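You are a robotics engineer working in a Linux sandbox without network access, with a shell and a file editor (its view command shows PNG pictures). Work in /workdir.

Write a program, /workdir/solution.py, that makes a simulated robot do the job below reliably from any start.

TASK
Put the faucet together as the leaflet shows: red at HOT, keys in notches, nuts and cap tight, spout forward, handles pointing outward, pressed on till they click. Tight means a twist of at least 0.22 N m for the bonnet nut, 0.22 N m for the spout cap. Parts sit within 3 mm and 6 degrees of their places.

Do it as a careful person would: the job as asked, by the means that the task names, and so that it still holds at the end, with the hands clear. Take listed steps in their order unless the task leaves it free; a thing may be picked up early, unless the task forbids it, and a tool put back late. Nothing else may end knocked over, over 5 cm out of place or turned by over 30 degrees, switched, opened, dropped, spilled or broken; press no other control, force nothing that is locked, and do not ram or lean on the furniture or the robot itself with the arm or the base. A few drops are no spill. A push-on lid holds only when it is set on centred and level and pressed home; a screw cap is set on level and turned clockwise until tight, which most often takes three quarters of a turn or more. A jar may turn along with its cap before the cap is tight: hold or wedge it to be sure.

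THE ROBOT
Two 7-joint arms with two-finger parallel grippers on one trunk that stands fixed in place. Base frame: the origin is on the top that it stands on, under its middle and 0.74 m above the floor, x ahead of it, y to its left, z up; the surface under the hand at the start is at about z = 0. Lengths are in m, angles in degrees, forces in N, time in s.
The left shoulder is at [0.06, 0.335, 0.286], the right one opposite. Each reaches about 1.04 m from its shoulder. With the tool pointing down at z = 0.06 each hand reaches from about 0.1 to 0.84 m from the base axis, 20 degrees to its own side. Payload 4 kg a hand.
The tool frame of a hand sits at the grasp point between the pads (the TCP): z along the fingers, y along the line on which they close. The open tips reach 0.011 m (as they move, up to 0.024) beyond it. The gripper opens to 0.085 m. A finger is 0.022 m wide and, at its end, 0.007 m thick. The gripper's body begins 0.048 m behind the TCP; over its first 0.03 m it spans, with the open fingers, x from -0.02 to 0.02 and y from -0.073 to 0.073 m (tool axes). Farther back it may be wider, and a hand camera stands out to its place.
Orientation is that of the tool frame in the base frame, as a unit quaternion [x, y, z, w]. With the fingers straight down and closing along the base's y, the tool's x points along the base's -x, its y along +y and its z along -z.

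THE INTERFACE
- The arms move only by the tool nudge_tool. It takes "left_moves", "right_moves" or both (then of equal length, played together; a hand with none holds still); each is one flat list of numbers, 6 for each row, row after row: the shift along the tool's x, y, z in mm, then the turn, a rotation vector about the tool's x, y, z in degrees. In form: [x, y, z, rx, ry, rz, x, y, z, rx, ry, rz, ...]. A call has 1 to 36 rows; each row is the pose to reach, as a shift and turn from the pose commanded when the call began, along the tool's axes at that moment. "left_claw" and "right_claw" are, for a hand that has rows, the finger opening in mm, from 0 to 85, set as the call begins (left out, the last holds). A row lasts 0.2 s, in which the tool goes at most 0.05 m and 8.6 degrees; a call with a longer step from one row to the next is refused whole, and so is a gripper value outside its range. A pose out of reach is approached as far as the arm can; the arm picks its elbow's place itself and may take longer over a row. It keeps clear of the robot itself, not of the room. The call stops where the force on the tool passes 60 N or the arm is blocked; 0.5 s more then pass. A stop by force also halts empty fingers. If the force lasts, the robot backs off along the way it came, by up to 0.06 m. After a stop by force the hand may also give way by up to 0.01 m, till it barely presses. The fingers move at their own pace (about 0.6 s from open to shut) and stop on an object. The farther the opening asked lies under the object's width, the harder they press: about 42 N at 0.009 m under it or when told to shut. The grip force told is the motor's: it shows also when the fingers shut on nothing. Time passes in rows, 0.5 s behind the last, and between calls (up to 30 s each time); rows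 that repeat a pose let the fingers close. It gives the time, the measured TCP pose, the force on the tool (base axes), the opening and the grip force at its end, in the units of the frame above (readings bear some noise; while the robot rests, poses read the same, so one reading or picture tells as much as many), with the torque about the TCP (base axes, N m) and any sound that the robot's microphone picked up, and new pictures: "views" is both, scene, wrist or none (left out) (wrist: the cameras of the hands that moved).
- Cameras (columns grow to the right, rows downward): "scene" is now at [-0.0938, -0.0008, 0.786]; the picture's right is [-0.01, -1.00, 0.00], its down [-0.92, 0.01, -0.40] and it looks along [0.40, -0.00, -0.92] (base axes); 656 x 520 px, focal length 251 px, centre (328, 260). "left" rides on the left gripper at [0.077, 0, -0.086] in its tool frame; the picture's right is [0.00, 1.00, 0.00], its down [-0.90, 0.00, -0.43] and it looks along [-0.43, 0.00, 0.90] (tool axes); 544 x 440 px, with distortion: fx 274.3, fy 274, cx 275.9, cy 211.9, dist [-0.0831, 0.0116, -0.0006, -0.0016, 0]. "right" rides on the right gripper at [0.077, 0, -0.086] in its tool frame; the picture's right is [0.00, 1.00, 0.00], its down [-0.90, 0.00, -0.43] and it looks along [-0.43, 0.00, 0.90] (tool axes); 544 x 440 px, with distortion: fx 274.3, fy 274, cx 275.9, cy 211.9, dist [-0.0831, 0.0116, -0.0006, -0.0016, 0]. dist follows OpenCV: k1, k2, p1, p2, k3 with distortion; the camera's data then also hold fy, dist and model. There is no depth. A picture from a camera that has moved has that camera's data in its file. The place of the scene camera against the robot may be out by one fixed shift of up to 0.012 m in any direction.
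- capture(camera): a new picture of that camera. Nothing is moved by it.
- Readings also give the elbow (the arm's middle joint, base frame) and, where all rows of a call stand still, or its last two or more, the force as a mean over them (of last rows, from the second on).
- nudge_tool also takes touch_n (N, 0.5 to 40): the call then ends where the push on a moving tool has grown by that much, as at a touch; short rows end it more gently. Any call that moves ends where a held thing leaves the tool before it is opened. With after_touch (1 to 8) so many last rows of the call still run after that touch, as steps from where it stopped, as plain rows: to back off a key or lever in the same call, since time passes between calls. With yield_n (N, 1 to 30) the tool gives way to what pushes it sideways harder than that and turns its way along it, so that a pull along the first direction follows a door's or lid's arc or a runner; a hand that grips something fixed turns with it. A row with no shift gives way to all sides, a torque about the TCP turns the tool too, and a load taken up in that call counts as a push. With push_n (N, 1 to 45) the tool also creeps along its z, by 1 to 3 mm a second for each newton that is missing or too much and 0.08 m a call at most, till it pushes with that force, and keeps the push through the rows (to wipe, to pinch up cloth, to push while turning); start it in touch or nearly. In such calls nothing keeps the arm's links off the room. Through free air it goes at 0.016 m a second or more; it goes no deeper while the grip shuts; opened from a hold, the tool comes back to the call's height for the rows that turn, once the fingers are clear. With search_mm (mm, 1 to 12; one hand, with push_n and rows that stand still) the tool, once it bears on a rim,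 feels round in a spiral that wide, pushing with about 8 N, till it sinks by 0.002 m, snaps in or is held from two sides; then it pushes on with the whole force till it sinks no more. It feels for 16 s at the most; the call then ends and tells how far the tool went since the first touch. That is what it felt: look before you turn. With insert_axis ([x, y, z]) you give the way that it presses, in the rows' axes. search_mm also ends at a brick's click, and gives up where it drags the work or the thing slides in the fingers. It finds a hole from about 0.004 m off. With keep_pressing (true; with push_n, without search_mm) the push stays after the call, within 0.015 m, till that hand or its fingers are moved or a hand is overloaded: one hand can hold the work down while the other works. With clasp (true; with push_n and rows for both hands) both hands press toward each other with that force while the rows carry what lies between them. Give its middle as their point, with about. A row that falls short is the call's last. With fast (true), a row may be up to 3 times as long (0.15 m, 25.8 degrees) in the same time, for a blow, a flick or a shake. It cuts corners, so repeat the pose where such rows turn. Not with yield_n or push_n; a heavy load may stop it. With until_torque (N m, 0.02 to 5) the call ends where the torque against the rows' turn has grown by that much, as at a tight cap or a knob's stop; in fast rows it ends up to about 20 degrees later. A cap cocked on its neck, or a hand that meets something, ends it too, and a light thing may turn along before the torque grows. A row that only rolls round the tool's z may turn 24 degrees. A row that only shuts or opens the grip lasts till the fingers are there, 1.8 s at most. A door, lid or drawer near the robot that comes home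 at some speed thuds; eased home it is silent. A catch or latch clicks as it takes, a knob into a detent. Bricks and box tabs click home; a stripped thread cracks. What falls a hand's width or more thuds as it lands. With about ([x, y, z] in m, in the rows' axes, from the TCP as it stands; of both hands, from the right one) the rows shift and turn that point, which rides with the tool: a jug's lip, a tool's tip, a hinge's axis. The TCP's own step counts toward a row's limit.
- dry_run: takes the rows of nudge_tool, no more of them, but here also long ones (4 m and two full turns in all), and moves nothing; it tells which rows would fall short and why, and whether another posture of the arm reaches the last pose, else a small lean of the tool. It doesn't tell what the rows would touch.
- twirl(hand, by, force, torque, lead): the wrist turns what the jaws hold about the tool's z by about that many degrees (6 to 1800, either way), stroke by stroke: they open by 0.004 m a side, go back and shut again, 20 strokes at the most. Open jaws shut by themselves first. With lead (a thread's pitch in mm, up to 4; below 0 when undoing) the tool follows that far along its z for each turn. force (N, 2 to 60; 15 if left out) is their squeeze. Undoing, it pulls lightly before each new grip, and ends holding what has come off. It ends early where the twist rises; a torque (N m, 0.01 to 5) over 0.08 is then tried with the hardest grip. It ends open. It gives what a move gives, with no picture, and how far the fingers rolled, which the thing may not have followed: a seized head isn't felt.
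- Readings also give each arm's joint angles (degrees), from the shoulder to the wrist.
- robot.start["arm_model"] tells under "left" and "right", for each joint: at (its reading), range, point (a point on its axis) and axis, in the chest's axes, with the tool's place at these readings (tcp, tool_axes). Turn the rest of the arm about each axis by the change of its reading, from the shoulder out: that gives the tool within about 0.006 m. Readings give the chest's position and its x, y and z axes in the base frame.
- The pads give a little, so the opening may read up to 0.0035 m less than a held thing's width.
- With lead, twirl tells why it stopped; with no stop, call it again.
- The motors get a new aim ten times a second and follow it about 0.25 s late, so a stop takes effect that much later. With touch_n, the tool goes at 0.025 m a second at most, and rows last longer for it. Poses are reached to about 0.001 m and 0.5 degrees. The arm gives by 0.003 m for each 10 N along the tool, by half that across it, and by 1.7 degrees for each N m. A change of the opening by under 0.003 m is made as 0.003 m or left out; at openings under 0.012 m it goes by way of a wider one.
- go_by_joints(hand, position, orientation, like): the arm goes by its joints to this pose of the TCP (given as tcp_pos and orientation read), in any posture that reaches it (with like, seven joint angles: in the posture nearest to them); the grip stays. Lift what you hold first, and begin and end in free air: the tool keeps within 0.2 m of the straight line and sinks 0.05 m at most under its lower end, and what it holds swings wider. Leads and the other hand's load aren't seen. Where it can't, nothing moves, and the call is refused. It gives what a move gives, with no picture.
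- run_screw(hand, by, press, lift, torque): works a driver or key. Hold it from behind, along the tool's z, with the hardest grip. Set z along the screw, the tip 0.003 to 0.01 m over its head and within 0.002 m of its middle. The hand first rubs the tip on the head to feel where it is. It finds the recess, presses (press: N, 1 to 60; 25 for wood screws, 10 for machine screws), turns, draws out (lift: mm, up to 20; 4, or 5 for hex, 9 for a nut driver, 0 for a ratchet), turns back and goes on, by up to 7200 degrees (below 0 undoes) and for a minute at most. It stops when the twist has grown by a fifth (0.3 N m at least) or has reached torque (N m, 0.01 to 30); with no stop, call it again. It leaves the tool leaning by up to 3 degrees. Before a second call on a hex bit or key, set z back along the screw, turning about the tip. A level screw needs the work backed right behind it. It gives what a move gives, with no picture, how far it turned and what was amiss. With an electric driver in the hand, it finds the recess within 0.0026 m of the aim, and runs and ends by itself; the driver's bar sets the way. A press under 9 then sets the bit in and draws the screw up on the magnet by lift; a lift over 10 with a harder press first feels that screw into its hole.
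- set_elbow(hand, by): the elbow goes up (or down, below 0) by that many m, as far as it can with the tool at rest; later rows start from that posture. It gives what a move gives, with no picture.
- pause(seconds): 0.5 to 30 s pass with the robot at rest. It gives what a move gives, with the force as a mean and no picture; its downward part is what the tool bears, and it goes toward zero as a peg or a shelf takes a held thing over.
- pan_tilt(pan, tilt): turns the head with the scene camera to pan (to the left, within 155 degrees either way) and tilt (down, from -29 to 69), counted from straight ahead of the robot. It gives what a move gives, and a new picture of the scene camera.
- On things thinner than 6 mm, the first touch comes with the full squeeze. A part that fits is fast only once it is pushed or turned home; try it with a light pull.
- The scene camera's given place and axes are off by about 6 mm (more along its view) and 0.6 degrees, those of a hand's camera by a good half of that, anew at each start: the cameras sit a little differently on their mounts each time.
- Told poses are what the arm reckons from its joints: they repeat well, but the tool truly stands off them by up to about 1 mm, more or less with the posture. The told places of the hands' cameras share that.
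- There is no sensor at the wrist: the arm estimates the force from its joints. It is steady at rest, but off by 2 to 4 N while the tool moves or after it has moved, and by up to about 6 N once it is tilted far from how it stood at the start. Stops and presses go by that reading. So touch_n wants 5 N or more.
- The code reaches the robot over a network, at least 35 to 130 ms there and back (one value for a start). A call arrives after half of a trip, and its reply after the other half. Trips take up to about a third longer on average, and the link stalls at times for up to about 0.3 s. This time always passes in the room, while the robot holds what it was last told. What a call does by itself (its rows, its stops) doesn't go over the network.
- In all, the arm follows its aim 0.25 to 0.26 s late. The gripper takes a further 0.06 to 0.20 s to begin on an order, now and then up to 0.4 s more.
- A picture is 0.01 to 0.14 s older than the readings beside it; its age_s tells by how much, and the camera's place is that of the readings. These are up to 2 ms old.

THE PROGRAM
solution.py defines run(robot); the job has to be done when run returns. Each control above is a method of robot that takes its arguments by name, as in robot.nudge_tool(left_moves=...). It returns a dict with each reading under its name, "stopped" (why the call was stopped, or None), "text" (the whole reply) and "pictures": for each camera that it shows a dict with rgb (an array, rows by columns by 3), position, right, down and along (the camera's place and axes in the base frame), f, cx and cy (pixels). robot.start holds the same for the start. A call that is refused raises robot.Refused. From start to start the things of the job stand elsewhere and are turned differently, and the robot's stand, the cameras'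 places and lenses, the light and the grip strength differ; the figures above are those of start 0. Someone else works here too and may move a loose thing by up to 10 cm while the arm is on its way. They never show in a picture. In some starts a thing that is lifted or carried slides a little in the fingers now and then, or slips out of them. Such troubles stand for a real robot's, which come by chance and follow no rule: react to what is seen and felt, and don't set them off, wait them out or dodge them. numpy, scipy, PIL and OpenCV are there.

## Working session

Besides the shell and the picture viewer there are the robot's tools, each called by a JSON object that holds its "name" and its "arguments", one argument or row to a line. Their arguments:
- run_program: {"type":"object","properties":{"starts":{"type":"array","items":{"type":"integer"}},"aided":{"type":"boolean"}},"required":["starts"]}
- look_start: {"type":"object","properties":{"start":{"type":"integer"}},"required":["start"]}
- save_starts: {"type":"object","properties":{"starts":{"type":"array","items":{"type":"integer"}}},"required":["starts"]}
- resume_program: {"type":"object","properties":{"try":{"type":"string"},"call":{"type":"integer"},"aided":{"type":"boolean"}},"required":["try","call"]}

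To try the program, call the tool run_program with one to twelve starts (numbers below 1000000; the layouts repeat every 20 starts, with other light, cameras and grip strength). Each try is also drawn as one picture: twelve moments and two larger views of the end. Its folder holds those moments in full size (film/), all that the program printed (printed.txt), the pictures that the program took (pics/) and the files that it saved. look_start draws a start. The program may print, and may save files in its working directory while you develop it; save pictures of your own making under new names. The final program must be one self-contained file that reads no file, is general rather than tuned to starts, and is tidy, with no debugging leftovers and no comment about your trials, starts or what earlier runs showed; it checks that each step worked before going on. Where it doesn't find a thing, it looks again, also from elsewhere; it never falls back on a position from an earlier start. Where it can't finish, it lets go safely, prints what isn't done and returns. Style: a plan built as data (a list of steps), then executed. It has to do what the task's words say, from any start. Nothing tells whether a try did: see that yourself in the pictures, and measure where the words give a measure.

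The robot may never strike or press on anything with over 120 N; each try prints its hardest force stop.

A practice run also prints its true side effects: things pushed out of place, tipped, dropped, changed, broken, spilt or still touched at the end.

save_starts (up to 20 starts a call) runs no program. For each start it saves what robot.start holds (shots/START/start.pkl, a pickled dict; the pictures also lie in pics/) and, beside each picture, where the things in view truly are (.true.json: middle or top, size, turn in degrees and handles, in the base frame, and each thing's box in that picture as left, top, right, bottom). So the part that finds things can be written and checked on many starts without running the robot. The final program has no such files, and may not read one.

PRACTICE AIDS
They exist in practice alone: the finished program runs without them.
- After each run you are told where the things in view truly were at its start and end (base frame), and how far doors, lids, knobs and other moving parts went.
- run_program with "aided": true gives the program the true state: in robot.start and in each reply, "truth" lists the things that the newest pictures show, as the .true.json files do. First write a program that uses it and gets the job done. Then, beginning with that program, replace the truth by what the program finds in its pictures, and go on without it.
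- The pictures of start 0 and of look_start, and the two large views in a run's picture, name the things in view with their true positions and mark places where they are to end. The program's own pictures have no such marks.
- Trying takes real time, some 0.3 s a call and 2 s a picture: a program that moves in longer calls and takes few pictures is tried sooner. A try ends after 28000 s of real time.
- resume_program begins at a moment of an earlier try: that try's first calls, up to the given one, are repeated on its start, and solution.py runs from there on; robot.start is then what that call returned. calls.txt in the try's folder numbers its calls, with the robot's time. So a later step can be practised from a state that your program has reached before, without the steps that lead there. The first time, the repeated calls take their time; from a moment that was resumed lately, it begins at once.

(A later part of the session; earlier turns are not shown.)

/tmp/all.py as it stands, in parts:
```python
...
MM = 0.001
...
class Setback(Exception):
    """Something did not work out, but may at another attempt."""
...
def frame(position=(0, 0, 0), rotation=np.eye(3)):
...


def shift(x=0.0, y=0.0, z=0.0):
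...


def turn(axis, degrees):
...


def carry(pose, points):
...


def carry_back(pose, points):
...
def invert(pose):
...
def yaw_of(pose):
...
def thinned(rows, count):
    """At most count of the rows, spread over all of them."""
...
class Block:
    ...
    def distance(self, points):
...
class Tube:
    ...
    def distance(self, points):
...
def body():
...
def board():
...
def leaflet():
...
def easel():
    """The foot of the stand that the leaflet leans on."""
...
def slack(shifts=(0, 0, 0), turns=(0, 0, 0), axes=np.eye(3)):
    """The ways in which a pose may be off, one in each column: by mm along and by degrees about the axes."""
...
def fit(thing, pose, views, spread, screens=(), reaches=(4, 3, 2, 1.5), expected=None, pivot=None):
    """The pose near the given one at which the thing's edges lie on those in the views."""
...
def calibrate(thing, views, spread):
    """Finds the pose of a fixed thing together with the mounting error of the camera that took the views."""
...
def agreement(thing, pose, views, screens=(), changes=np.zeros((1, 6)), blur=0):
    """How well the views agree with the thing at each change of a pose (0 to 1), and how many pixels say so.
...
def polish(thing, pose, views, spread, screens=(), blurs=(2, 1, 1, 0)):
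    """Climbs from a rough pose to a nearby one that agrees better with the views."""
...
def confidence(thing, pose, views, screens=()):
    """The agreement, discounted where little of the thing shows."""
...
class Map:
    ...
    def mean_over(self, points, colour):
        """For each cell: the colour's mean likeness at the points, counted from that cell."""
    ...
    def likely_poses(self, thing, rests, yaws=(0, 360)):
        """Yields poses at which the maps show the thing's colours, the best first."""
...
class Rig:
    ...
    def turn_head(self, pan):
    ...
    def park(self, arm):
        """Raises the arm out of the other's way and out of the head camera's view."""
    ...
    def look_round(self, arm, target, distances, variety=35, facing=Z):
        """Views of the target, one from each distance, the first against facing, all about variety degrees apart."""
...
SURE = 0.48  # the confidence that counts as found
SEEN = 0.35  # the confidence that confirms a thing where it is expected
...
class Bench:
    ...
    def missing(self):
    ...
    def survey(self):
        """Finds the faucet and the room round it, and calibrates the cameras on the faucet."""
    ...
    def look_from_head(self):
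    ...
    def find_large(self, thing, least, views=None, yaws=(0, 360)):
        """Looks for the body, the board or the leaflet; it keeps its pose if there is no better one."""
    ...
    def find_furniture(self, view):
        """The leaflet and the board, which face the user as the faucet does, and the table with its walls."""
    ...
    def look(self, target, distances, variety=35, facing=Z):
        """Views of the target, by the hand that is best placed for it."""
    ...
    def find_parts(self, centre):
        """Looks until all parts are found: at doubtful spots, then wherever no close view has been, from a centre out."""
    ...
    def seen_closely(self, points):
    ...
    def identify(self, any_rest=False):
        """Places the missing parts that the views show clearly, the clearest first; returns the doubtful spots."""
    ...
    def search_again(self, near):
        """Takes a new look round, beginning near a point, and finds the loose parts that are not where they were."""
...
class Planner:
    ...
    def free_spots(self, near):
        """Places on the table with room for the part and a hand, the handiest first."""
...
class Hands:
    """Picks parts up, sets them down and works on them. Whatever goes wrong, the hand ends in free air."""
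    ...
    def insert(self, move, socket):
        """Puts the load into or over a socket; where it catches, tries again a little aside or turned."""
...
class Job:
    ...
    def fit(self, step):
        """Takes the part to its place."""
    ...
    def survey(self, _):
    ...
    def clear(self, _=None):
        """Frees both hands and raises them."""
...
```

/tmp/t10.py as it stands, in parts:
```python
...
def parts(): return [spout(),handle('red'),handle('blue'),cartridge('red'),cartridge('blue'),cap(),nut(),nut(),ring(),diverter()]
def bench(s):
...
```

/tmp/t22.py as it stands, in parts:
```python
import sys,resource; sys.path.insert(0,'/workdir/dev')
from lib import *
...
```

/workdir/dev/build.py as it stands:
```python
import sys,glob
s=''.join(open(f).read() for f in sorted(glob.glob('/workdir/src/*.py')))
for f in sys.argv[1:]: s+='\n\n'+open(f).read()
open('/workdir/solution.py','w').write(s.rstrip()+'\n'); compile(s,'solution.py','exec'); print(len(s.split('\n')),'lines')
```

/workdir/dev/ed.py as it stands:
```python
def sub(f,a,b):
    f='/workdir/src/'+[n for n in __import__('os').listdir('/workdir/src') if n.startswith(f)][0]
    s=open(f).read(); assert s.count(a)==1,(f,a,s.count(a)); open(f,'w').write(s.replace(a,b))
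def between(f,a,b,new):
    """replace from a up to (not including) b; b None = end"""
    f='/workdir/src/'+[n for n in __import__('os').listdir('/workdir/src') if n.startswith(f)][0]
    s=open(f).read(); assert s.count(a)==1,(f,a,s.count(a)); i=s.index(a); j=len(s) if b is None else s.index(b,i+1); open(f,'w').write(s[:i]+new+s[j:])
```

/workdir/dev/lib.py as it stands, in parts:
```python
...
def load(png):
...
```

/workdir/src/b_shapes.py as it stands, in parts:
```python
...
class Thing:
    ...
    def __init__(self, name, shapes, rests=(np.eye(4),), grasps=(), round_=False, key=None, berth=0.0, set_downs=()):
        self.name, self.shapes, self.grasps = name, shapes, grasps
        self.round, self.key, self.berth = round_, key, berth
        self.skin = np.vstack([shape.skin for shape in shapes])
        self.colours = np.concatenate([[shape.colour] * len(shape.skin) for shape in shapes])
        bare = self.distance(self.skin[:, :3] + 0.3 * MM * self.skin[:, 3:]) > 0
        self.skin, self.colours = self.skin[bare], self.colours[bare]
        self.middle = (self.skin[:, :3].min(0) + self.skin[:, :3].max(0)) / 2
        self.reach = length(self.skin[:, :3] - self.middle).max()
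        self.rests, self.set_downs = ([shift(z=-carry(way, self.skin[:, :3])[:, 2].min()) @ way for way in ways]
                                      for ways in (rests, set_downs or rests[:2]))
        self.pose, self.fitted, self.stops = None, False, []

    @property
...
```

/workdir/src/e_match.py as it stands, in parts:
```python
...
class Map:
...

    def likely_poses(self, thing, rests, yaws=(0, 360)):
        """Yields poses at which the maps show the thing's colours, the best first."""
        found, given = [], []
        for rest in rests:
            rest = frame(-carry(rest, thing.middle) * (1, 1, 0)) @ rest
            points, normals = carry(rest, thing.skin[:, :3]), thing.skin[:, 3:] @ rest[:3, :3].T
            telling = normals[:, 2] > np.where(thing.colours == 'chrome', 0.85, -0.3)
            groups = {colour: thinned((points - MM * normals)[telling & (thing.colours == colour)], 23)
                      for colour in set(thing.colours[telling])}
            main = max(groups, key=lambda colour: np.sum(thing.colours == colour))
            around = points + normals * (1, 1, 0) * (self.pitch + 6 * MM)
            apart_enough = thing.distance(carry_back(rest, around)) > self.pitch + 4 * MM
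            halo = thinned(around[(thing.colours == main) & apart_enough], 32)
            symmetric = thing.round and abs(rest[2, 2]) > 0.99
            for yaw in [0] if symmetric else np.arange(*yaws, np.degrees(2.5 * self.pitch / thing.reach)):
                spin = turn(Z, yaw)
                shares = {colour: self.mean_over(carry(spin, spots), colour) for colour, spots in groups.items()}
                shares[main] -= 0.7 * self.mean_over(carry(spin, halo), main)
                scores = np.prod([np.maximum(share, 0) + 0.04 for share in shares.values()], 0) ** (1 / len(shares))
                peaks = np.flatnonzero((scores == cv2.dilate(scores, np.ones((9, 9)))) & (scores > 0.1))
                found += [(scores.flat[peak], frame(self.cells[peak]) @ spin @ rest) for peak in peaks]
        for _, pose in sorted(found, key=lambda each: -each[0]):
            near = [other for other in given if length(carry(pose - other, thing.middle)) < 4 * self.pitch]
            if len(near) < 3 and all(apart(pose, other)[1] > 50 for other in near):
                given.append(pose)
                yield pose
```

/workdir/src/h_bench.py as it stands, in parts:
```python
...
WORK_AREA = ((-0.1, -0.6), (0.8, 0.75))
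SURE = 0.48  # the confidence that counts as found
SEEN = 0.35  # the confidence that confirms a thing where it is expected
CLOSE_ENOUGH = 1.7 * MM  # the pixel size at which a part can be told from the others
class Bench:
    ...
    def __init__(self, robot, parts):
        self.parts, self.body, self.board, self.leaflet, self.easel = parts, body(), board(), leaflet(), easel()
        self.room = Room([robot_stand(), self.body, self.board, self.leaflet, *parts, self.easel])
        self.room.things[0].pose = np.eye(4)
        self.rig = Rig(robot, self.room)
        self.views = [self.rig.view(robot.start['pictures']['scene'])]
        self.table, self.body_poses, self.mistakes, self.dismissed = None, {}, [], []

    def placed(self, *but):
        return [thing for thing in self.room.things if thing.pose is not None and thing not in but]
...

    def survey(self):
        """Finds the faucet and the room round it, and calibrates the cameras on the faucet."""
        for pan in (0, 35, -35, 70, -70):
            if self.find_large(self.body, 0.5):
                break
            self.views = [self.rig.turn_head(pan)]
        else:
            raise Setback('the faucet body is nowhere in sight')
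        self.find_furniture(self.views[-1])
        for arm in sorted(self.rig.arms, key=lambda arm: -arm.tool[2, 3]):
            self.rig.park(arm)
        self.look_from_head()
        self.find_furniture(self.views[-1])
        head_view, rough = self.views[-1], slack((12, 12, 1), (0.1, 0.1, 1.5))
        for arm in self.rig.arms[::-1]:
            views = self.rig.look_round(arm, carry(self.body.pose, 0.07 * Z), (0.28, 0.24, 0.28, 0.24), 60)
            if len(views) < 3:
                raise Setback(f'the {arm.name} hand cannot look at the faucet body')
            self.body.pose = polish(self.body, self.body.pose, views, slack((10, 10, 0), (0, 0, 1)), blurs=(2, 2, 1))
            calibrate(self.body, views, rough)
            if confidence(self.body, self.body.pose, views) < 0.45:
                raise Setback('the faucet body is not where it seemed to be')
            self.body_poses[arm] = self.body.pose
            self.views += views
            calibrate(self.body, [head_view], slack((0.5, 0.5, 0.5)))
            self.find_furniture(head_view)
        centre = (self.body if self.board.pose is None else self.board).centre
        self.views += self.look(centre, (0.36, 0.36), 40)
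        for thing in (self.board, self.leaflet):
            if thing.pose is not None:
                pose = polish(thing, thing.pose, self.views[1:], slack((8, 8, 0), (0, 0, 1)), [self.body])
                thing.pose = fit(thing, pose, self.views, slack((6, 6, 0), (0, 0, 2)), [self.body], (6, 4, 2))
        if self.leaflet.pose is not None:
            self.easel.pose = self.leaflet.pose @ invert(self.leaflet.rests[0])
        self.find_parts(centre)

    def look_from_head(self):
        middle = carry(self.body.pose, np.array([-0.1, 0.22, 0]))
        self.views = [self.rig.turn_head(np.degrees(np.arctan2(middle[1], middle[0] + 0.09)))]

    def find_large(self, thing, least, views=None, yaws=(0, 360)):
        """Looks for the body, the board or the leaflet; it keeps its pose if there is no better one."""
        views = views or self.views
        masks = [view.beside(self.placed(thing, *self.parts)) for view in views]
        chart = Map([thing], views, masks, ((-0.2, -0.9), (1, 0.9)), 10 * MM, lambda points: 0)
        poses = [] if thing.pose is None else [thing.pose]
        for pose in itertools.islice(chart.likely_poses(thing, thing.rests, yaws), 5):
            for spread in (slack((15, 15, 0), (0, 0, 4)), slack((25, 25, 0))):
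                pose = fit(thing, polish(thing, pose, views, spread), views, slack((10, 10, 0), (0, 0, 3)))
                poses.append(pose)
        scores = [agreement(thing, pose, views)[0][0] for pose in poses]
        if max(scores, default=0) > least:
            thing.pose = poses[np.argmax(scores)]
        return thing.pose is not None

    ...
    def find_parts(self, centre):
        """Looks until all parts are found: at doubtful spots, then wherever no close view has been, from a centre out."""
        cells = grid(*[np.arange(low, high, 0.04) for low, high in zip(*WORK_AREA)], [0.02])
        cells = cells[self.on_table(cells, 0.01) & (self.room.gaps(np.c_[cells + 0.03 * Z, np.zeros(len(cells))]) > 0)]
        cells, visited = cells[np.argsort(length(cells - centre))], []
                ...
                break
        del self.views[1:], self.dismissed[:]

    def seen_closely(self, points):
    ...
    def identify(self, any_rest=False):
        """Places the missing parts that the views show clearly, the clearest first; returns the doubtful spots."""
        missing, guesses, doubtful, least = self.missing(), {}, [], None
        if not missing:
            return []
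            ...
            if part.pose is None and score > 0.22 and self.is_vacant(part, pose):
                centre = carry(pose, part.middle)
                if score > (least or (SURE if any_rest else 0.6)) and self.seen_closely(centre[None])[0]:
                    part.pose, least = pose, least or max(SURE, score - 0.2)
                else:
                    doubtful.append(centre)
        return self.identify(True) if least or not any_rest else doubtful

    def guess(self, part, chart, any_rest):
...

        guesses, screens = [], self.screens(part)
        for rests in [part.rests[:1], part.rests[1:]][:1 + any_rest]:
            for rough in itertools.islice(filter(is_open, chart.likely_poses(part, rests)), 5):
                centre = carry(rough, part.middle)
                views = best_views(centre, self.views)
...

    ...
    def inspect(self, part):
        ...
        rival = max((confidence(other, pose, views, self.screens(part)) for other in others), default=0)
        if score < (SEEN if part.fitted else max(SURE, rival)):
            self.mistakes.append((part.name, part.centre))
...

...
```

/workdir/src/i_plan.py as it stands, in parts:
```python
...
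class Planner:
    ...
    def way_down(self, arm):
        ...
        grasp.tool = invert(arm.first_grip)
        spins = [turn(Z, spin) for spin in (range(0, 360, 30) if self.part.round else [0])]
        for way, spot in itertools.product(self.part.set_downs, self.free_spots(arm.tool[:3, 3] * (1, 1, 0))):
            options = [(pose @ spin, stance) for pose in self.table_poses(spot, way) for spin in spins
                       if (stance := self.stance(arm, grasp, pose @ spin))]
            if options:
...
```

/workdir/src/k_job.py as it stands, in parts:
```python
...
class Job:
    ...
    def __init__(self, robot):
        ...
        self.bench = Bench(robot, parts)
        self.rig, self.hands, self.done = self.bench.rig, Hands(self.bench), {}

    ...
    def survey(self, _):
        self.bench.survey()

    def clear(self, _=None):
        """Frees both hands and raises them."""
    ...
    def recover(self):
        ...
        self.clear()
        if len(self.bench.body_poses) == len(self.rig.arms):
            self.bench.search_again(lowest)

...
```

View /tmp/o.png

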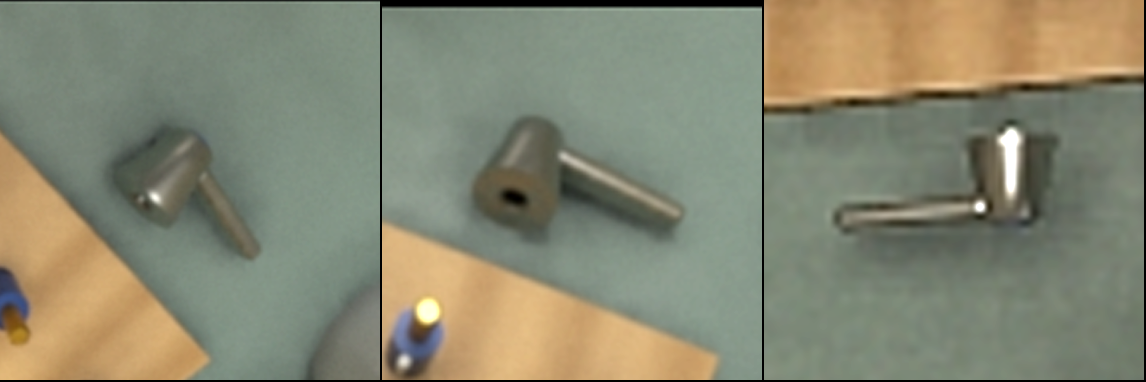

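```bash
cd /workdir; python3 - <<'E'
import json
for t in json.load(open('shots/0/pics/000_scene.true.json'))['things']: print(t)
E
ls runs; cat runs/015_start1/trace.txt | head -150
```

```text
{'name': 'red cartridge', 'centre': [0.168, -0.235, 0.031], 'size': [0.023, 0.02, 0.062], 'yaw': -60.0, 'tilt': 0, 'foot_top_z': [0.0, 0.062], 'box': [393, 273, 403, 284]}
{'name': 'blue cartridge', 'centre': [0.193, 0.121, 0.04], 'size': [0.023, 0.02, 0.062], 'yaw': -6.0, 'tilt': 0, 'foot_top_z': [0.009, 0.071], 'box': [283, 266, 291, 277]}
{'name': 'bearing ring', 'centre': [0.17, -0.031, 0.013], 'size': [0.042, 0.042, 0.008], 'yaw': 165.0, 'tilt': 0, 'foot_top_z': [0.009, 0.017], 'box': [327, 273, 341, 286]}
{'name': 'spout', 'centre': [0.261, 0.301, 0.032], 'size': [0.041, 0.218, 0.101], 'yaw': 79.0, 'tilt': 14, 'foot_top_z': [-0.044, 0.107], 'box': [214, 223, 248, 288]}
{'name': 'bonnet nut', 'centre': [0.377, 0.074, 0.021], 'size': [0.038, 0.038, 0.024], 'yaw': -170.0, 'tilt': 0, 'foot_top_z': [0.009, 0.033], 'box': [297, 217, 309, 230]}
{'name': 'hot handle', 'centre': [0.366, 0.14, 0.026], 'size': [0.09, 0.036, 0.034], 'yaw': 0.0, 'tilt': 0, 'foot_top_z': [0.009, 0.043], 'box': [280, 213, 291, 235]}
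{'name': 'bonnet nut', 'centre': [0.323, 0.065, 0.021], 'size': [0.038, 0.038, 0.024], 'yaw': 90.0, 'tilt': 0, 'foot_top_z': [0.009, 0.033], 'box': [299, 230, 312, 243]}
{'name': 'cold handle', 'centre': [0.1, 0.167, 0.013], 'size': [0.09, 0.036, 0.034], 'yaw': -92.0, 'tilt': 101, 'foot_top_z': [-0.012, 0.037], 'box': [256, 295, 286, 307]}
{'name': 'spout cap', 'centre': [0.262, 0.047, 0.026], 'size': [0.04, 0.04, 0.034], 'yaw': -21.0, 'tilt': 0, 'foot_top_z': [0.009, 0.043], 'box': [304, 245, 317, 259]}
{'name': 'leaflet', 'centre': [0.544, 0.08, 0.133], 'size': [0.42, 0.193, 0.265], 'yaw': -90.0, 'tilt': 0, 'foot_top_z': [0.0, 0.265], 'box': [230, 116, 365, 210]}
{'name': 'faucet body', 'centre': [0.35, -0.26, 0.071], 'size': [0.3, 0.12, 0.142], 'yaw': -90.0, 'tilt': 0, 'foot_top_z': [0.0, 0.142], 'box': [355, 206, 448, 247]}
{'name': 'faucet parts board', 'centre': [0.285, 0.1, 0.031], 'size': [0.3, 0.29, 0.061], 'yaw': -90.0, 'tilt': 0, 'foot_top_z': [0.0, 0.061], 'box': [247, 213, 340, 290]}
002_start5
003_start5
004_start5
005_start5
006_start5
007_start5
008_start5
009_start5
010_start5
011_start0
011_start13
012_start21
012_start23
012_start24
012_start26
012_start27
012_start28
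012_start29
012_start30
012_start32
012_start34
012_start36
012_start38
013_start2
013_start5
014_start10
014_start11
014_start12
014_start6
014_start7
014_start8
015_start0
015_start1
   0.0 #0 FIND THE FAUCET AND ITS PARTS [wall 0 cpu 1 rss 110]
 112.6 #29   found; missing [] 1 views
 112.6 #29 RED CARTRIDGE INTO HOT, KEY IN THE NOTCH [wall 237 cpu 83 rss 563]
 124.1 #33   inspect red cartridge v12 v13 0.74 at [97.3 89.7 -0.2] tilt 0  err[ 2.3 -1.3 -1.1] tilt 0/0 yaw 0.7
 124.1 #33   move right final cost 3.7 lean 0>0 open 34
 134.0 #36   confirm v14 0.80 err[ 2.6 -0.8 -1.1] tilt 0/0 yaw 0.7
 139.2 #39   closed 10.0/10.0
 152.0 #43   grip v15 0.57 z 115.4 moved [-1.4 -0.3 -0.   0.1 -0.3 -1.5] err[ 1.3  1.6 -1.4] tilt 0/0 yaw 1.7
 152.0 #43   socket [ 0.2 -0.3  0. ] 0.75 err[ 0.9 -0.5 -0.5] tilt 0/0 yaw 0.3
 165.5 #52   inspect red cartridge v16 v17 0.71 at [ 400.7 -108.4   70.7] tilt 0  err[ 1.6  2.6 -2.2] tilt 0/0 yaw 1.1
 165.5 #52 BLUE CARTRIDGE INTO COLD, KEY IN THE NOTCH [wall 338 cpu 94 rss 563]
 173.8 #56   inspect blue cartridge v18 v19 0.74 at [364.3  44.5   9. ] tilt 0  err[-0.7  0.5 -0.8] tilt 0/0 yaw -1.4
 173.8 #56   move right final cost 3.5 lean 0>0 open 34
 183.9 #59   confirm v20 0.75 err[-0.9  0.3 -0.8] tilt 0/0 yaw -1.4
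 189.0 #62   closed 10.0/10.0
 202.8 #66   grip v21 0.57 z 115.5 moved [-0.8  0.7 -0.1 -0.1 -0.  -0.7] err[ 0.7 -2.4 -1.3] tilt 1/1 yaw -0.6
 202.8 #66   socket [-0.4  0.3  0. ] 0.77 err[ 0.2  0.1 -0.5] tilt 0/0 yaw 0.3
 208.1 #68     nudge_tool stopped in row 12 (right hand): the force on the tool changed by as mu  
 216.8 #75   inspect blue cartridge v22 v23 0.68 at [ 401.4 -312.3   70.8] tilt 0  err[ 1.4 -3.2 -2.1] tilt 0/0 yaw 2.4
 216.8 #75 BONNET NUT TIGHT AT HOT [wall 444 cpu 104 rss 563]
 229.8 #80   inspect bonnet nut v24 v25 0.74 at [422.3  49.5   8.8] tilt 0  err[ 1.3 -0.5 -0.2] tilt 0/0
 229.8 #80   move right final cost 3.1 lean 0>0 open 62
 238.1 #83   confirm v26 0.70 err[ 1.  -0.  -0.1] tilt 0/0
 243.9 #86   closed 39.6/38.5
 249.1 #90   grip v27 0.58 z 156.3 moved [ 0.3  0.2 -0.1 -0.   0.2  0. ] err[ 0.9 -0.2  0.3] tilt 0/0
 249.1 #90   socket [-0.   0.2  0. ] 0.79 err[ 0.6 -0.  -0.5] tilt 0/0 yaw 0.3
 255.5 #92     nudge_tool stopped in row 17 (right hand): the force on the tool changed by as mu  
 263.7 #99   inspect bonnet nut v28 v29 0.61 at [ 401.1 -108.5   91.5] tilt 0  err[ 1.1 -0.4 -0.5] tilt 0/0
 269.5 #102   confirm v30 0.53 err[ 1.  -0.8 -0.5] tilt 0/0
 339.9 #105     twirl None  1030.0
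 363.9 #106     twirl the twist at the wrist rose to the torque asked for  63.0
 365.4 #107 BONNET NUT TIGHT AT COLD [wall 785 cpu 113 rss 563]
 374.2 #113   inspect bonnet nut v31 v32 0.81 at [374.3 114.6   8.7] tilt 0  err[ 1.3 -0.4 -0.3] tilt 0/0
 374.2 #113   move right final cost 3.3 lean 0>0 open 62
 381.3 #116   confirm v33 0.80 err[ 1.2 -0.2 -0.3] tilt 0/0
 386.4 #119   closed 39.1/38.5
 392.8 #123   grip v34 0.65 z 156.1 moved [-0.2 -0.2 -0.1 -0.   0.1  0. ] err[ 0.5 -0.4 -0.9] tilt 0/0
 392.8 #123   socket [ 0.1 -0.   0. ] 0.61 err[ 0.7 -0.2 -0.5] tilt 0/0 yaw 0.3
 399.2 #125     nudge_tool stopped in row 17 (right hand): the force on the tool changed by as mu  
 408.1 #132   inspect bonnet nut v35 v36 0.77 at [ 401.4 -311.4   91.5] tilt 0  err[ 1.4 -0.4 -0.5] tilt 0/0
 413.9 #135   confirm v37 0.79 err[ 0.7 -0.8 -0.4] tilt 0/0
 482.9 #138     twirl None  930.0
 509.4 #139     twirl the twist at the wrist rose to the torque asked for  143.0
 511.1 #140 DIVERTER INTO THE POST [wall 1142 cpu 122 rss 563]
 523.5 #148   inspect diverter v38 v39 0.66 at [290.6 -69.2  -0.3] tilt 0  err[ 0.6 -0.2 -0.3] tilt 0/0
 523.5 #148   move right final cost 4.2 lean 0>0 open 36
 541.2 #151   confirm v40 0.72 err[-0.1  0.2 -0.3] tilt 0/0
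 546.5 #154   closed 12.0/12.0
 552.8 #158   grip v41 0.50 z 158.2 moved [ 9.5 -0.   5.   0.   2.9 -0. ] err[-3.2  7.3 -5.8] tilt 2/1
 552.8 #158   socket [-0.1  0.4  0. ] 0.81 err[ 0.5  0.2 -0.5] tilt 0/0 yaw 0.3
 557.0 #160     nudge_tool stopped in row 8 (right hand): the force on the tool changed by as muc  
 558.3 #162   grip v42 0.44 z 168.8 moved [-9.6 -0.1 -4.9 -0.1 -3.1  0. ] err[ 0.5 -0.4 -1.2] tilt 3/3
 558.3 #162   socket [0.  0.5 0. ] 0.83 err[ 0.7  0.3 -0.5] tilt 0/0 yaw 0.3
 562.3 #164     nudge_tool stopped in row 7 (right hand): the force on the tool changed by as muc  
 563.6 #166   grip v43 0.51 z 157.9 moved [ 8.1 -0.1  6.1  0.1  2.2 -0. ] err[-3.6  7.1 -6.1] tilt 2/1
 563.6 #166   socket [0.  0.6 0. ] 0.81 err[ 0.7  0.3 -0.5] tilt 0/0 yaw 0.3
 568.0 #168     nudge_tool stopped in row 8 (right hand): the force on the tool changed by as muc  
 569.4 #170   grip v44 0.41 z 169.4 moved [-8.7  0.1 -6.1 -0.  -2.2  0. ] err[ 0.4 -0.1 -0.6] tilt 2/2
 569.4 #170   socket [-0.1  0.4  0. ] 0.83 err[ 0.6  0.2 -0.5] tilt 0/0 yaw 0.3
 575.0 #172     nudge_tool stopped in row 13 (right hand): the force on the tool changed by as mu  
 583.7 #179   inspect diverter v45 v46 0.75 at [ 401.  -209.5  113.2] tilt 0  err[ 1.  -0.5 -0.8] tilt 0/0
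 583.7 #179 BEARING RING OVER THE POST [wall 1273 cpu 135 rss 563]
 598.6 #185   inspect bearing ring v47 v48 0.81 at [138.7 -67.4   0.7] tilt 0  err[ 0.7 -0.4  0.5] tilt 0/0
 598.6 #185   move left final cost 4.5 lean 0>0 open 68
 610.4 #189   confirm v49 0.83 err[ 1.1 -1.2  0.4] tilt 0/0
 616.0 #192   closed 43.2/44.0
 625.7 #196   grip v50 0.64 z 172.7 moved [-0.3  1.1  0.2 -0.   0.5  0. ] err[ 1.4 -0.8  0.5] tilt 0/0
 625.7 #196   socket [0.9 0.3 0. ] 0.58 err[ 1.2 -0.3 -0.8] tilt 0/0 yaw -0.2
 642.3 #205   inspect bearing ring v51 v52 0.72 at [ 401.  -210.6   71.6] tilt 0  err[ 1.  -0.6 -0.6] tilt 0/0
 642.3 #205 SPOUT OVER THE POST [wall 1386 cpu 143 rss 563]
 650.4 #208 SETBACK no free way for the left arm
 655.2 #210   inspect spout v53 v54 0.48 at [404.3 314.4  19.2] tilt 89  err[ 1.4 -1.2 -1.4] tilt 89/90 yaw 86.0
 655.2 #210   move left to [ 143.8 -172.6   20.4] tilt 90 cost 9.4 lean 12>14 open 43
 681.9 #213   confirm v55 0.61 err[ 1.1 -1.4 -1.2] tilt 89/90 yaw 86.0
 687.1 #216   closed 19.2/19.0
 694.9 #221   grip v56 0.25 z 49.8 moved [ 0.7  0.3  0.7 -0.   0.4  0.1] err[-1.1 -1.  -0.4] tilt 90/91 yaw -142.6
 711.7 #230   inspect spout v57 v58 0.54 at [ 146.  -174.    20.2] tilt 90  err[-0.2 -0.9 -1.5] tilt 90/90 yaw 86.3
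 711.7 #230   move left to [ 143.8 -172.6   20.4] tilt 90 cost 7.5 lean 9>6 open 43
 742.7 #233   confirm v59 0.64 err[ 0.4 -0.7 -1.7] tilt 90/90 yaw 86.1
 747.9 #236   closed 18.7/19.0
 750.6 #239   grip v60 0.35 z 51.3 moved [ 1.2  1.5 -1.1  0.1 -0.5 -0.3] err[ 1.5  0.9 -1.1] tilt 90/91 yaw -172.1
 766.6 #248   inspect spout v61 v62 0.54 at [ 142.5 -173.6   20.2] tilt 90  err[-0.  -0.  -1.5] tilt 90/90 yaw 86.6
 766.6 #248   move left to [ 143.8 -172.6   20.4] tilt 90 cost 7.5 lean 9>6 open 43
 795.7 #251   confirm v63 0.61 err[ 0.4 -0.1 -1.5] tilt 90/90 yaw 86.4
 800.7 #254   closed 18.7/19.0
 803.6 #257   grip v64 0.30 z 51.2 moved [ 0.7  0.  -0.4  0.1 -0.2  0.3] err[ 0.1  0.2 -0.6] tilt 90/90 yaw -176.6
 819.2 #266   inspect spout v65 v66 0.54 at [ 144.3 -175.4   20.7] tilt 90  err[-1.1 -0.  -1.5] tilt 90/90 yaw 86.2
 819.2 #266   move left to [ 143.8 -172.6   20.4] tilt 90 cost 7.5 lean 9>6 open 43
 851.1 #269   confirm v67 0.60 err[-0.3  0.1 -1.7] tilt 90/90 yaw 85.7
 856.2 #272   closed 19.2/19.0
 859.2 #275   grip v68 0.36 z 51.4 moved [ 0.9  1.7 -0.8  0.  -0.4 -0.5] err[ 2.   0.4 -0.5] tilt 91/91 yaw -135.5
 874.7 #284   inspect spout v69 v70 0.54 at [ 142.5 -174.7   20.3] tilt 90  err[-0.4 -0.1 -1.5] tilt 90/90 yaw 86.9
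 874.7 #284   move left to [ 143.8 -172.6   20.4] tilt 90 cost 7.5 lean 9>6 open 43
 902.1 #287   confirm v71 0.61 err[ 0.1  0.2 -1.7] tilt 90/90 yaw 86.7
 907.7 #290   closed 18.7/19.0
 910.7 #293   grip v72 0.34 z 51.2 moved [ 0.9  2.1 -0.9 -0.  -0.4 -0.8] err[ 1.5  0.1 -0.6] tilt 91/90 yaw -128.4
 926.2 #302   inspect spout v73 v74 0.53 at [ 143.4 -174.3   20.3] tilt 90  err[-0.5  0.1 -1.5] tilt 90/90 yaw 86.7
 926.2 #302   move left to [ 143.8 -172.6   20.4] tilt 90 cost 7.5 lean 9>6 open 43
 955.9 #305   confirm v75 0.59 err[ 0.2  0.  -1.7] tilt 90/90 yaw 86.5
 960.8 #308   closed 18.7/19.0
 963.6 #311   grip v76 0.33 z 50.4 moved [ 0.   1.6  0.1 -0.  -0.1 -0.6] err[ 0.6 -0.2 -0.8] tilt 90/90 yaw -126.8
 979.3 #320   inspect spout v77 v78 0.55 at [ 144.  -173.9   20.1] tilt 90  err[-1.  -0.1 -1.7] tilt 90/90 yaw 87.0
 979.3 #320   move left to [ 143.8 -172.6   20.4] tilt 90 cost 7.5 lean 9>6 open 43
1009.1 #323   confirm v79 0.60 err[-0.1  0.  -1.8] tilt 90/90 yaw 86.8
1014.2 #326   closed 19.2/19.0
1017.2 #329   grip v80 0.34 z 50.9 moved [ 1.   1.6 -1.   0.  -0.4 -0.4] err[ 1.6  0.7 -0.3] tilt 90/90 yaw -164.2
1024.1 #333 SETBACK the spout does not stay in its place
1041.8 #342   found; missing [] 1 views
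1052.0 #346   inspect spout v84 v85 0.51 at [ 142.4 -174.4   20.1] tilt 90  err[-1.9  0.1 -4.3] tilt 90/90 yaw 85.8
1052.0 #346   move left to [ 143.8 -172.6   20.4] tilt 90 cost 7.6 lean 10>6 open 43
1077.9 #349   confirm v86 0.51 err[-1.1 -0.2 -4.4] tilt 90/90 yaw 85.6
1083.8 #352   closed 18.7/19.0
1086.8 #355   grip v87 0.30 z 50.8 moved [ 0.2  0.5 -0.3  0.  -0.   0. ] err[ 0.4 -0.3 -3.5] tilt 90/90 yaw -90.2
1102.2 #364   inspect spout v88 v89 0.54 at [ 145.  -173.6   20.1] tilt 90  err[ 1.2 -2.   3.1] tilt 90/90 yaw 88.0
1102.2 #364   move right to [145.4 -71.1   5. ] tilt 14 cost 9.8 lean 45>45 open 33
1145.3 #371   confirm v90 0.64 err[ 2.9 -2.7  2.8] tilt 90/90 yaw 87.4
1149.6 #373     nudge_tool stopped in row 12 (right hand): the force on the tool changed by as mu  
1150.7 #374   closed 18.7/19.0
1166.7 #378   grip v91 0.50 z 54.4 moved [ 1.7 -0.8 -2.6  0.8  5.  -0.6] err[-0.4  0.7 -1.3] tilt 18/18 yaw -0.3
1171.4 #380     nudge_tool stopped in row 8 (right hand): the force on the tool changed by as muc  
1187.2 #387   inspect spout v92 v93 0.63 at [145.6 -73.3   4.9] tilt 14  err[ 0.6 -0.5 -1.6] tilt 14/14 yaw -0.6
1187.2 #387   move left final cost 3.3 lean 14>0 open 43
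1197.4 #390   confirm v94 0.78 err[ 0.4 -0.6 -1.6] tilt 14/14 yaw -0.6
1202.5 #393   closed 18.7/19.0
1214.5 #397   grip v95 0.40 z 175.5 moved [-0.6  0.4 -0.4  0.1 -0.2  0.1] err[-0.9 -0.3 -0.6] tilt 0/1 yaw -0.4
1214.5 #397   socket [-0.  -0.9 -0. ] 0.63 err[ 0.3 -1.5 -0.8] tilt 0/0 yaw -0.2
1219.3 #400   grip v96 0.38 z 132.7 moved [-1.1 -0.2 -1.  -0.  -0.7 -0.1] err[-0.7  0.4 -0.6] tilt 0/1 yaw -0.1
1222.7 #401     nudge_tool stopped in row 8 (left hand): the force on the tool changed by as much  
1222.7 #402   grip v97 0.37 z 114.0 moved [-0.3 -0.1 -0.5  0.  -0.3  0. ] err[-0.8 -0.  -0.9] tilt 1/1 yaw -0.0
1226.2 #404   grip v98 0.39 z 174.6 moved [ 0.3  0.   0.2 -0.1  0.1  0. ] err[-1.1 -0.1 -0.4] tilt 1/1 yaw -0.1
1226.2 #404   socket [ 0.3 -0.7  0. ] 0.62 err[ 0.6 -1.3 -0.8] tilt 0/0 yaw -0.2
1231.0 #406     nudge_tool stopped in row 10 (left hand): the force on the tool changed by as muc  
1231.0 #407   grip v99 0.39 z 142.5 moved [-0.2  0.  -1.4  0.  -1.  -0. ] err[-1.1  0.3 -0.6] tilt 1/1 yaw -0.1
1233.5 #409   grip v100 0.39 z 174.3 moved [-0.2  0.2  0.3  0.   0.1 -0.1] err[-0.9 -0.5 -0.9] tilt 1/1 yaw -0.2
1233.5 #409   socket [ 0.  -0.5  0. ] 0.62 err[ 0.4 -1.1 -0.8] tilt 0/0 yaw -0.2
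1238.3 #412   grip v101 0.39 z 132.7 moved [-0.1 -0.4 -0.   0.  -0.   0.1] err[-0.6 -0.1 -0.9] tilt 0/0 yaw -0.1
1243.9 #413     nudge_tool stopped in row 16 (left hand): the force on the tool changed by as muc  
1243.9 #414   grip v102 0.35 z 81.2 moved [-0.9 -0.  -0.8 -0.1 -0.7 -0.1] err[-0.  -0.5 -0.9] tilt 1/1 yaw -0.2
1253.7 #421   inspect spout v103 v104 0.60 at [ 400.2 -211.    78.4] tilt 0  err[ 1.5 -0.9 -1.3] tilt 0/2 yaw -0.1
1253.7 #421 SPOUT CAP TIGHT [wall 2519 cpu 365 rss 563]
1265.8 #425   inspect spout cap v105 v106 0.64 at [297.8 114.8   9.3] tilt 0  err[ 0.8 -0.2  0.3] tilt 0/0
1265.8 #425   move right final cost 3.1 lean 0>0 open 64
1279.6 #430   confirm v107 0.60 err[ 0.9 -0.2  0.3] tilt 0/0
1285.5 #433   closed 39.1/39.5
1292.8 #437   grip v108 0.64 z 172.9 moved [ 0.5  0.6 -0.1 -0.1 -0.1  0. ] err[0.9 0.2 0.9] tilt 0/0
1292.8 #437   socket [-0.2 -0.2  0. ] 0.44 err[ 0.4 -0.4 -0.5] tilt 0/0 yaw 0.3
1297.8 #439     nudge_tool stopped in row 10 (right hand): the force on the tool changed by as mu  
1305.9 #446   inspect spout cap v109 v110 0.73 at [ 400.7 -210.5  133.9] tilt 0  err[ 0.6 -0.5 -0.1] tilt 0/0
1311.3 #449   confirm v111 0.74 err[ 0.5 -0.5 -0. ] tilt 0/0
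1382.8 #452     twirl None  980.0
```

```bash
cd /workdir; cat > /tmp/e1.py <<'E'
import sys; sys.path.insert(0,'/workdir/dev')
from ed import *
between('h','    def survey(self):','    def look_from_head(self):','''    def survey(self):
        """Finds the faucet, the room round it and the parts."""
        for pan in (0, 35, -35, 70, -70):
            if self.find_large(self.body, 0.5):
                break
            self.views = [self.rig.turn_head(pan)]
        else:
            raise Setback('the faucet body is nowhere in sight')
        self.find_furniture(self.views[0])
        for arm in sorted(self.rig.arms, key=lambda arm: -arm.tool[2, 3]):
            self.rig.park(arm)
        self.look_from_head()
        for arm in self.rig.arms[::-1]:
            self.find_furniture(self.views[0])
            self.measure_body(arm)
        self.find_furniture(self.views[0])
        centre = (self.body if self.board.pose is None else self.board).centre
        self.views += self.look(centre, (0.36, 0.36), 40)
        for thing in (self.board, self.leaflet):
            if thing.pose is not None:
                pose = polish(thing, thing.pose, self.views[1:], slack((8, 8, 0), (0, 0, 1)), [self.body])
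                thing.pose = fit(thing, pose, self.views, slack((6, 6, 0), (0, 0, 2)), [self.body], (6, 4, 2))
        if self.leaflet.pose is not None:
            self.easel.pose = self.leaflet.pose @ invert(self.leaflet.rests[0])
        self.find_parts(centre)

    def measure_body(self, arm):
        """Finds the body's exact pose as one arm reckons it; calibrates that arm's camera and the head's on it."""
        views = self.rig.look_round(arm, carry(self.body.pose, 0.07 * Z), (0.28, 0.24, 0.28, 0.24), 60)
        if len(views) < 3:
            raise Setback(f'the {arm.name} hand cannot look at the faucet body')
        former = self.body.pose
        self.body.pose = polish(self.body, former, views, slack((10, 10, 0), (0, 0, 1)), blurs=(2, 2, 1))
        calibrate(self.body, views, slack((12, 12, 1), (0.1, 0.1, 1.5)))
        self.carry_fitted(former)
        if confidence(self.body, self.body.pose, views, [part for part in self.parts if part.fitted]) < 0.45:
            raise Setback('the faucet body is not where it seemed to be')
        self.body_poses[arm] = self.body.pose
        self.views += views
        calibrate(self.body, self.views[:1], slack((0.5, 0.5, 0.5)))

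    def carry_fitted(self, former):
        """Lets the fitted parts follow the body from its former pose."""
        for part in self.parts:
            if part.fitted:
                part.pose = self.body.pose @ invert(former) @ part.pose

    def has_moved(self, thing):
        """Whether the body or the board shows clearly better at another pose, which it then takes."""
        former = thing.pose
        if former is not None:
            least = max(SEEN, agreement(thing, former, self.views)[0][0] + 0.2)
            self.find_large(thing, least, yaws=yaw_of(former) + np.array([-45, 45]))
        return thing.pose is not former

''')
sub('h','''        self.look_from_head()
        near = near * (1, 1, 0) + 0.02 * Z
''','''        self.look_from_head()
        near, former = near * (1, 1, 0) + 0.02 * Z, self.body.pose
        self.has_moved(self.board)
        if self.has_moved(self.body):
            self.carry_fitted(former)
            self.body_poses.clear()
        for arm in self.rig.arms:
            if arm not in self.body_poses:
                self.measure_body(arm)
''')
sub('h','''        for rests in [part.rests[:1], part.rests[1:]][:1 + any_rest]:
            for rough in itertools.islice(filter(is_open, chart.likely_poses(part, rests)), 5):
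''','''        for rest in part.rests if any_rest else part.rests[:1]:
            for rough in itertools.islice(filter(is_open, chart.likely_poses(part, rest)), 3 if any_rest else 5):
''')
sub('h','chart.likely_poses(thing, thing.rests, yaws)','chart.likely_poses(thing, thing.rests[0], yaws)')
between('e','    def likely_poses(','        for _, pose in sorted(found','''    def likely_poses(self, thing, rest, yaws=(0, 360)):
        """Yields poses at which the maps show the colours of the thing in one of its rests, the best first."""
        rest, found, given = frame(-carry(rest, thing.middle) * (1, 1, 0)) @ rest, [], []
        points, normals = carry(rest, thing.skin[:, :3]), thing.skin[:, 3:] @ rest[:3, :3].T
        telling = normals[:, 2] > np.where(thing.colours == 'chrome', 0.85, -0.3)
        groups = {colour: thinned((points - MM * normals)[telling & (thing.colours == colour)], 23)
                  for colour in set(thing.colours[telling])}
        main = max(groups, key=lambda colour: np.sum(thing.colours == colour))
        around = points + normals * (1, 1, 0) * (self.pitch + 6 * MM)
        apart_enough = thing.distance(carry_back(rest, around)) > self.pitch + 4 * MM
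        halo = thinned(around[(thing.colours == main) & apart_enough], 32)
        symmetric = thing.round and abs(rest[2, 2]) > 0.99
        for yaw in [0] if symmetric else np.arange(*yaws, np.degrees(2.5 * self.pitch / thing.reach)):
            spin = turn(Z, yaw)
            shares = {colour: self.mean_over(carry(spin, spots), colour) for colour, spots in groups.items()}
            shares[main] -= 0.7 * self.mean_over(carry(spin, halo), main)
            scores = np.prod([np.maximum(share, 0) + 0.04 for share in shares.values()], 0) ** (1 / len(shares))
            peaks = np.flatnonzero((scores == cv2.dilate(scores, np.ones((9, 9)))) & (scores > 0.1))
            found += [(scores.flat[peak], frame(self.cells[peak]) @ spin @ rest) for peak in peaks]
''')
sub('k','''        if len(self.bench.body_poses) == len(self.rig.arms):
            self.bench.search_again(lowest)''','''        if self.surveyed:
            self.bench.search_again(lowest)''')
sub('k','''        self.bench.survey()
''','''        self.bench.survey()
        self.surveyed = True
''')
sub('k','''self.rig, self.hands, self.done = self.bench.rig, Hands(self.bench), {}''','''self.rig, self.hands, self.surveyed, self.done = self.bench.rig, Hands(self.bench), False, {}''')
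sub('i','''        spins = [turn(Z, spin) for spin in (range(0, 360, 30) if self.part.round else [0])]
        for way, spot in itertools.product(self.part.set_downs, self.free_spots(arm.tool[:3, 3] * (1, 1, 0))):
''','''        spins = [turn(Z, spin) for spin in (range(0, 360, 30) if self.part.round else [0])]
        ways = [*self.part.set_downs, self.part.grounded(frame(rotation=(arm.tool @ arm.grip)[:3, :3]))]
        for way, spot in itertools.product(ways, self.free_spots(arm.tool[:3, 3] * (1, 1, 0))):
''')
sub('b','''        self.rests, self.set_downs = ([shift(z=-carry(way, self.skin[:, :3])[:, 2].min()) @ way for way in ways]
                                      for ways in (rests, set_downs or rests[:2]))
        self.pose, self.fitted, self.stops = None, False, []
''','''        self.rests = [self.grounded(way) for way in rests]
        self.set_downs = [self.grounded(way) for way in set_downs or rests[:2]]
        self.pose, self.fitted, self.stops = None, False, []

    def grounded(self, pose):
        """The pose, raised or lowered so that the thing's lowest point is at height 0."""
        return shift(z=-carry(pose, self.skin[:, :3])[:, 2].min()) @ pose
''')
E
python3 /tmp/e1.py; python3 /tmp/t22.py 2>&1 | head -20
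```

```text
spout False 4.3 [(0.46, 252, 282, 0), (0.45, 256, 287, 0), (0.41, 249, 277, 0), (0.23, 258, 292, 0)]
red handle False 4.5 [(0.65, 367, 141, 0), (0.52, 413, 122, 0), (0.48, 387, 115, 0), (0.45, 414, 158, 0)]
blue handle False 1.3 [(0.28, 204, 147, 0), (0.28, 197, 150, 0), (0.28, 165, 126, 0), (0.27, 168, 135, 0)]
red cartridge False 3.0 [(0.61, 166, -232, 0), (0.42, 190, 123, 0), (0.23, 392, 140, 0), (0.17, 394, 211, 0)]
blue cartridge False 1.2 [(0.61, 190, 123, 0), (0.61, 190, 123, 0), (0.47, 166, -232, 0), (0.1, 337, 74, 0)]
spout cap False 1.1 [(0.68, 261, 49, 0), (0.39, 101, 140, 0), (0.22, 338, 137, 0), (0.16, 331, 296, 0)]
bonnet nut False 1.0 [(0.67, 323, 66, 0), (0.6, 377, 74, 0), (0.59, 259, 48, 0), (0.37, 101, 144, 0)]
bearing ring False 0.7 [(0.69, 169, -29, 0), (0.69, 169, -29, 0), (0.52, 169, -25, 0), (0.21, 80, -599, 0)]
diverter False 1.1 [(0.3, 328, 140, 0), (0.24, 379, 88, 0), (0.22, 109, 133, 0), (0.16, 365, 284, 0)]
spout True 9.4 [(0.55, 261, 302, 14), (0.54, 261, 302, 14), (0.5, 260, 295, 14), (0.46, 252, 282, 0)]
blue handle True 7.6 [(0.49, 100, 168, 101), (0.48, 101, 169, 101), (0.31, 226, 308, 0), (0.29, 228, 307, 0)]
diverter True 1.7 [(0.21, 99, 145, 90), (0.17, 84, 160, 90), (0.16, 92, 171, 90), (0.0, 225, 307, 0)]
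diverter True 5.0 [(0.48, 61, 6, 82), (0.4, 56, 8, 90), (0.26, 65, 3, 90), (0.24, 64, 5, 90)]
['diverter'] 42.872302889 369
         6892290 function calls (6891329 primitive calls) in 42.317 seconds

   Ordered by: internal time
   List reduced from 313 to 12 due to restriction <12>

   ncalls  tottime  percall  cumtime  percall filename:lineno(function)
```

```bash
cd /workdir; cat > /tmp/e2.py <<'E'
import sys; sys.path.insert(0,'/workdir/dev')
from ed import *
sub('h','''        self.table, self.body_poses, self.mistakes, self.dismissed = None, {}, [], []
''','''        self.table, self.body_poses, self.mistakes, self.dismissed = None, {}, [], []
        self.sure = dict.fromkeys(parts, SURE)
''')
sub('h','''SURE = 0.48  # the confidence that counts as found
''','''SURE = 0.48  # the confidence that counts as found; a little less after each search in vain
''')
sub('h','''        del self.views[1:], self.dismissed[:]
''','''        for part in self.missing():
            self.sure[part] = max(SEEN, self.sure[part] - 0.04)
        del self.views[1:], self.dismissed[:]
''')
sub('h','''        missing, guesses, doubtful, least = self.missing(), {}, [], None
''','''        missing, guesses, doubtful, found = self.missing(), {}, [], []
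''')
sub('h','''                centre = carry(pose, part.middle)
                if score > (least or (SURE if any_rest else 0.6)) and self.seen_closely(centre[None])[0]:
                    part.pose, least = pose, least or max(SURE, score - 0.2)
                else:
                    doubtful.append(centre)
        return self.identify(True) if least or not any_rest else doubtful
''','''                centre, least = carry(pose, part.middle), found[0] - 0.2 if found else 0 if any_rest else 0.6
                if score > max(least, self.sure[part]) and self.seen_closely(centre[None])[0]:
                    part.pose, found = pose, found + [score]
                else:
                    doubtful.append(centre)
        return self.identify(True) if found or not any_rest else doubtful
''')
sub('h','''        if score < (SEEN if part.fitted else max(SURE, rival)):''','''        if score < (SEEN if part.fitted else max(self.sure[part] - 0.04, rival)):''')
E
python3 /tmp/e2.py; python3 dev/build.py dev/trace.py; python3 /tmp/t22.py 2>&1 | sed -n 10,16p
```

```text
1910 lines
spout True 9.4 [(0.55, 261, 302, 14), (0.54, 261, 302, 14), (0.5, 260, 295, 14), (0.46, 252, 282, 0)]
blue handle True 7.7 [(0.49, 100, 168, 101), (0.48, 101, 169, 101), (0.31, 226, 308, 0), (0.29, 228, 307, 0)]
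diverter True 1.8 [(0.21, 99, 145, 90), (0.17, 84, 160, 90), (0.16, 92, 171, 90), (0.0, 225, 307, 0)]
diverter True 5.2 [(0.48, 61, 6, 82), (0.4, 56, 8, 90), (0.26, 65, 3, 90), (0.24, 64, 5, 90)]
['diverter'] 44.155620064 371
         6892301 function calls (6891340 primitive calls) in 42.877 seconds
```

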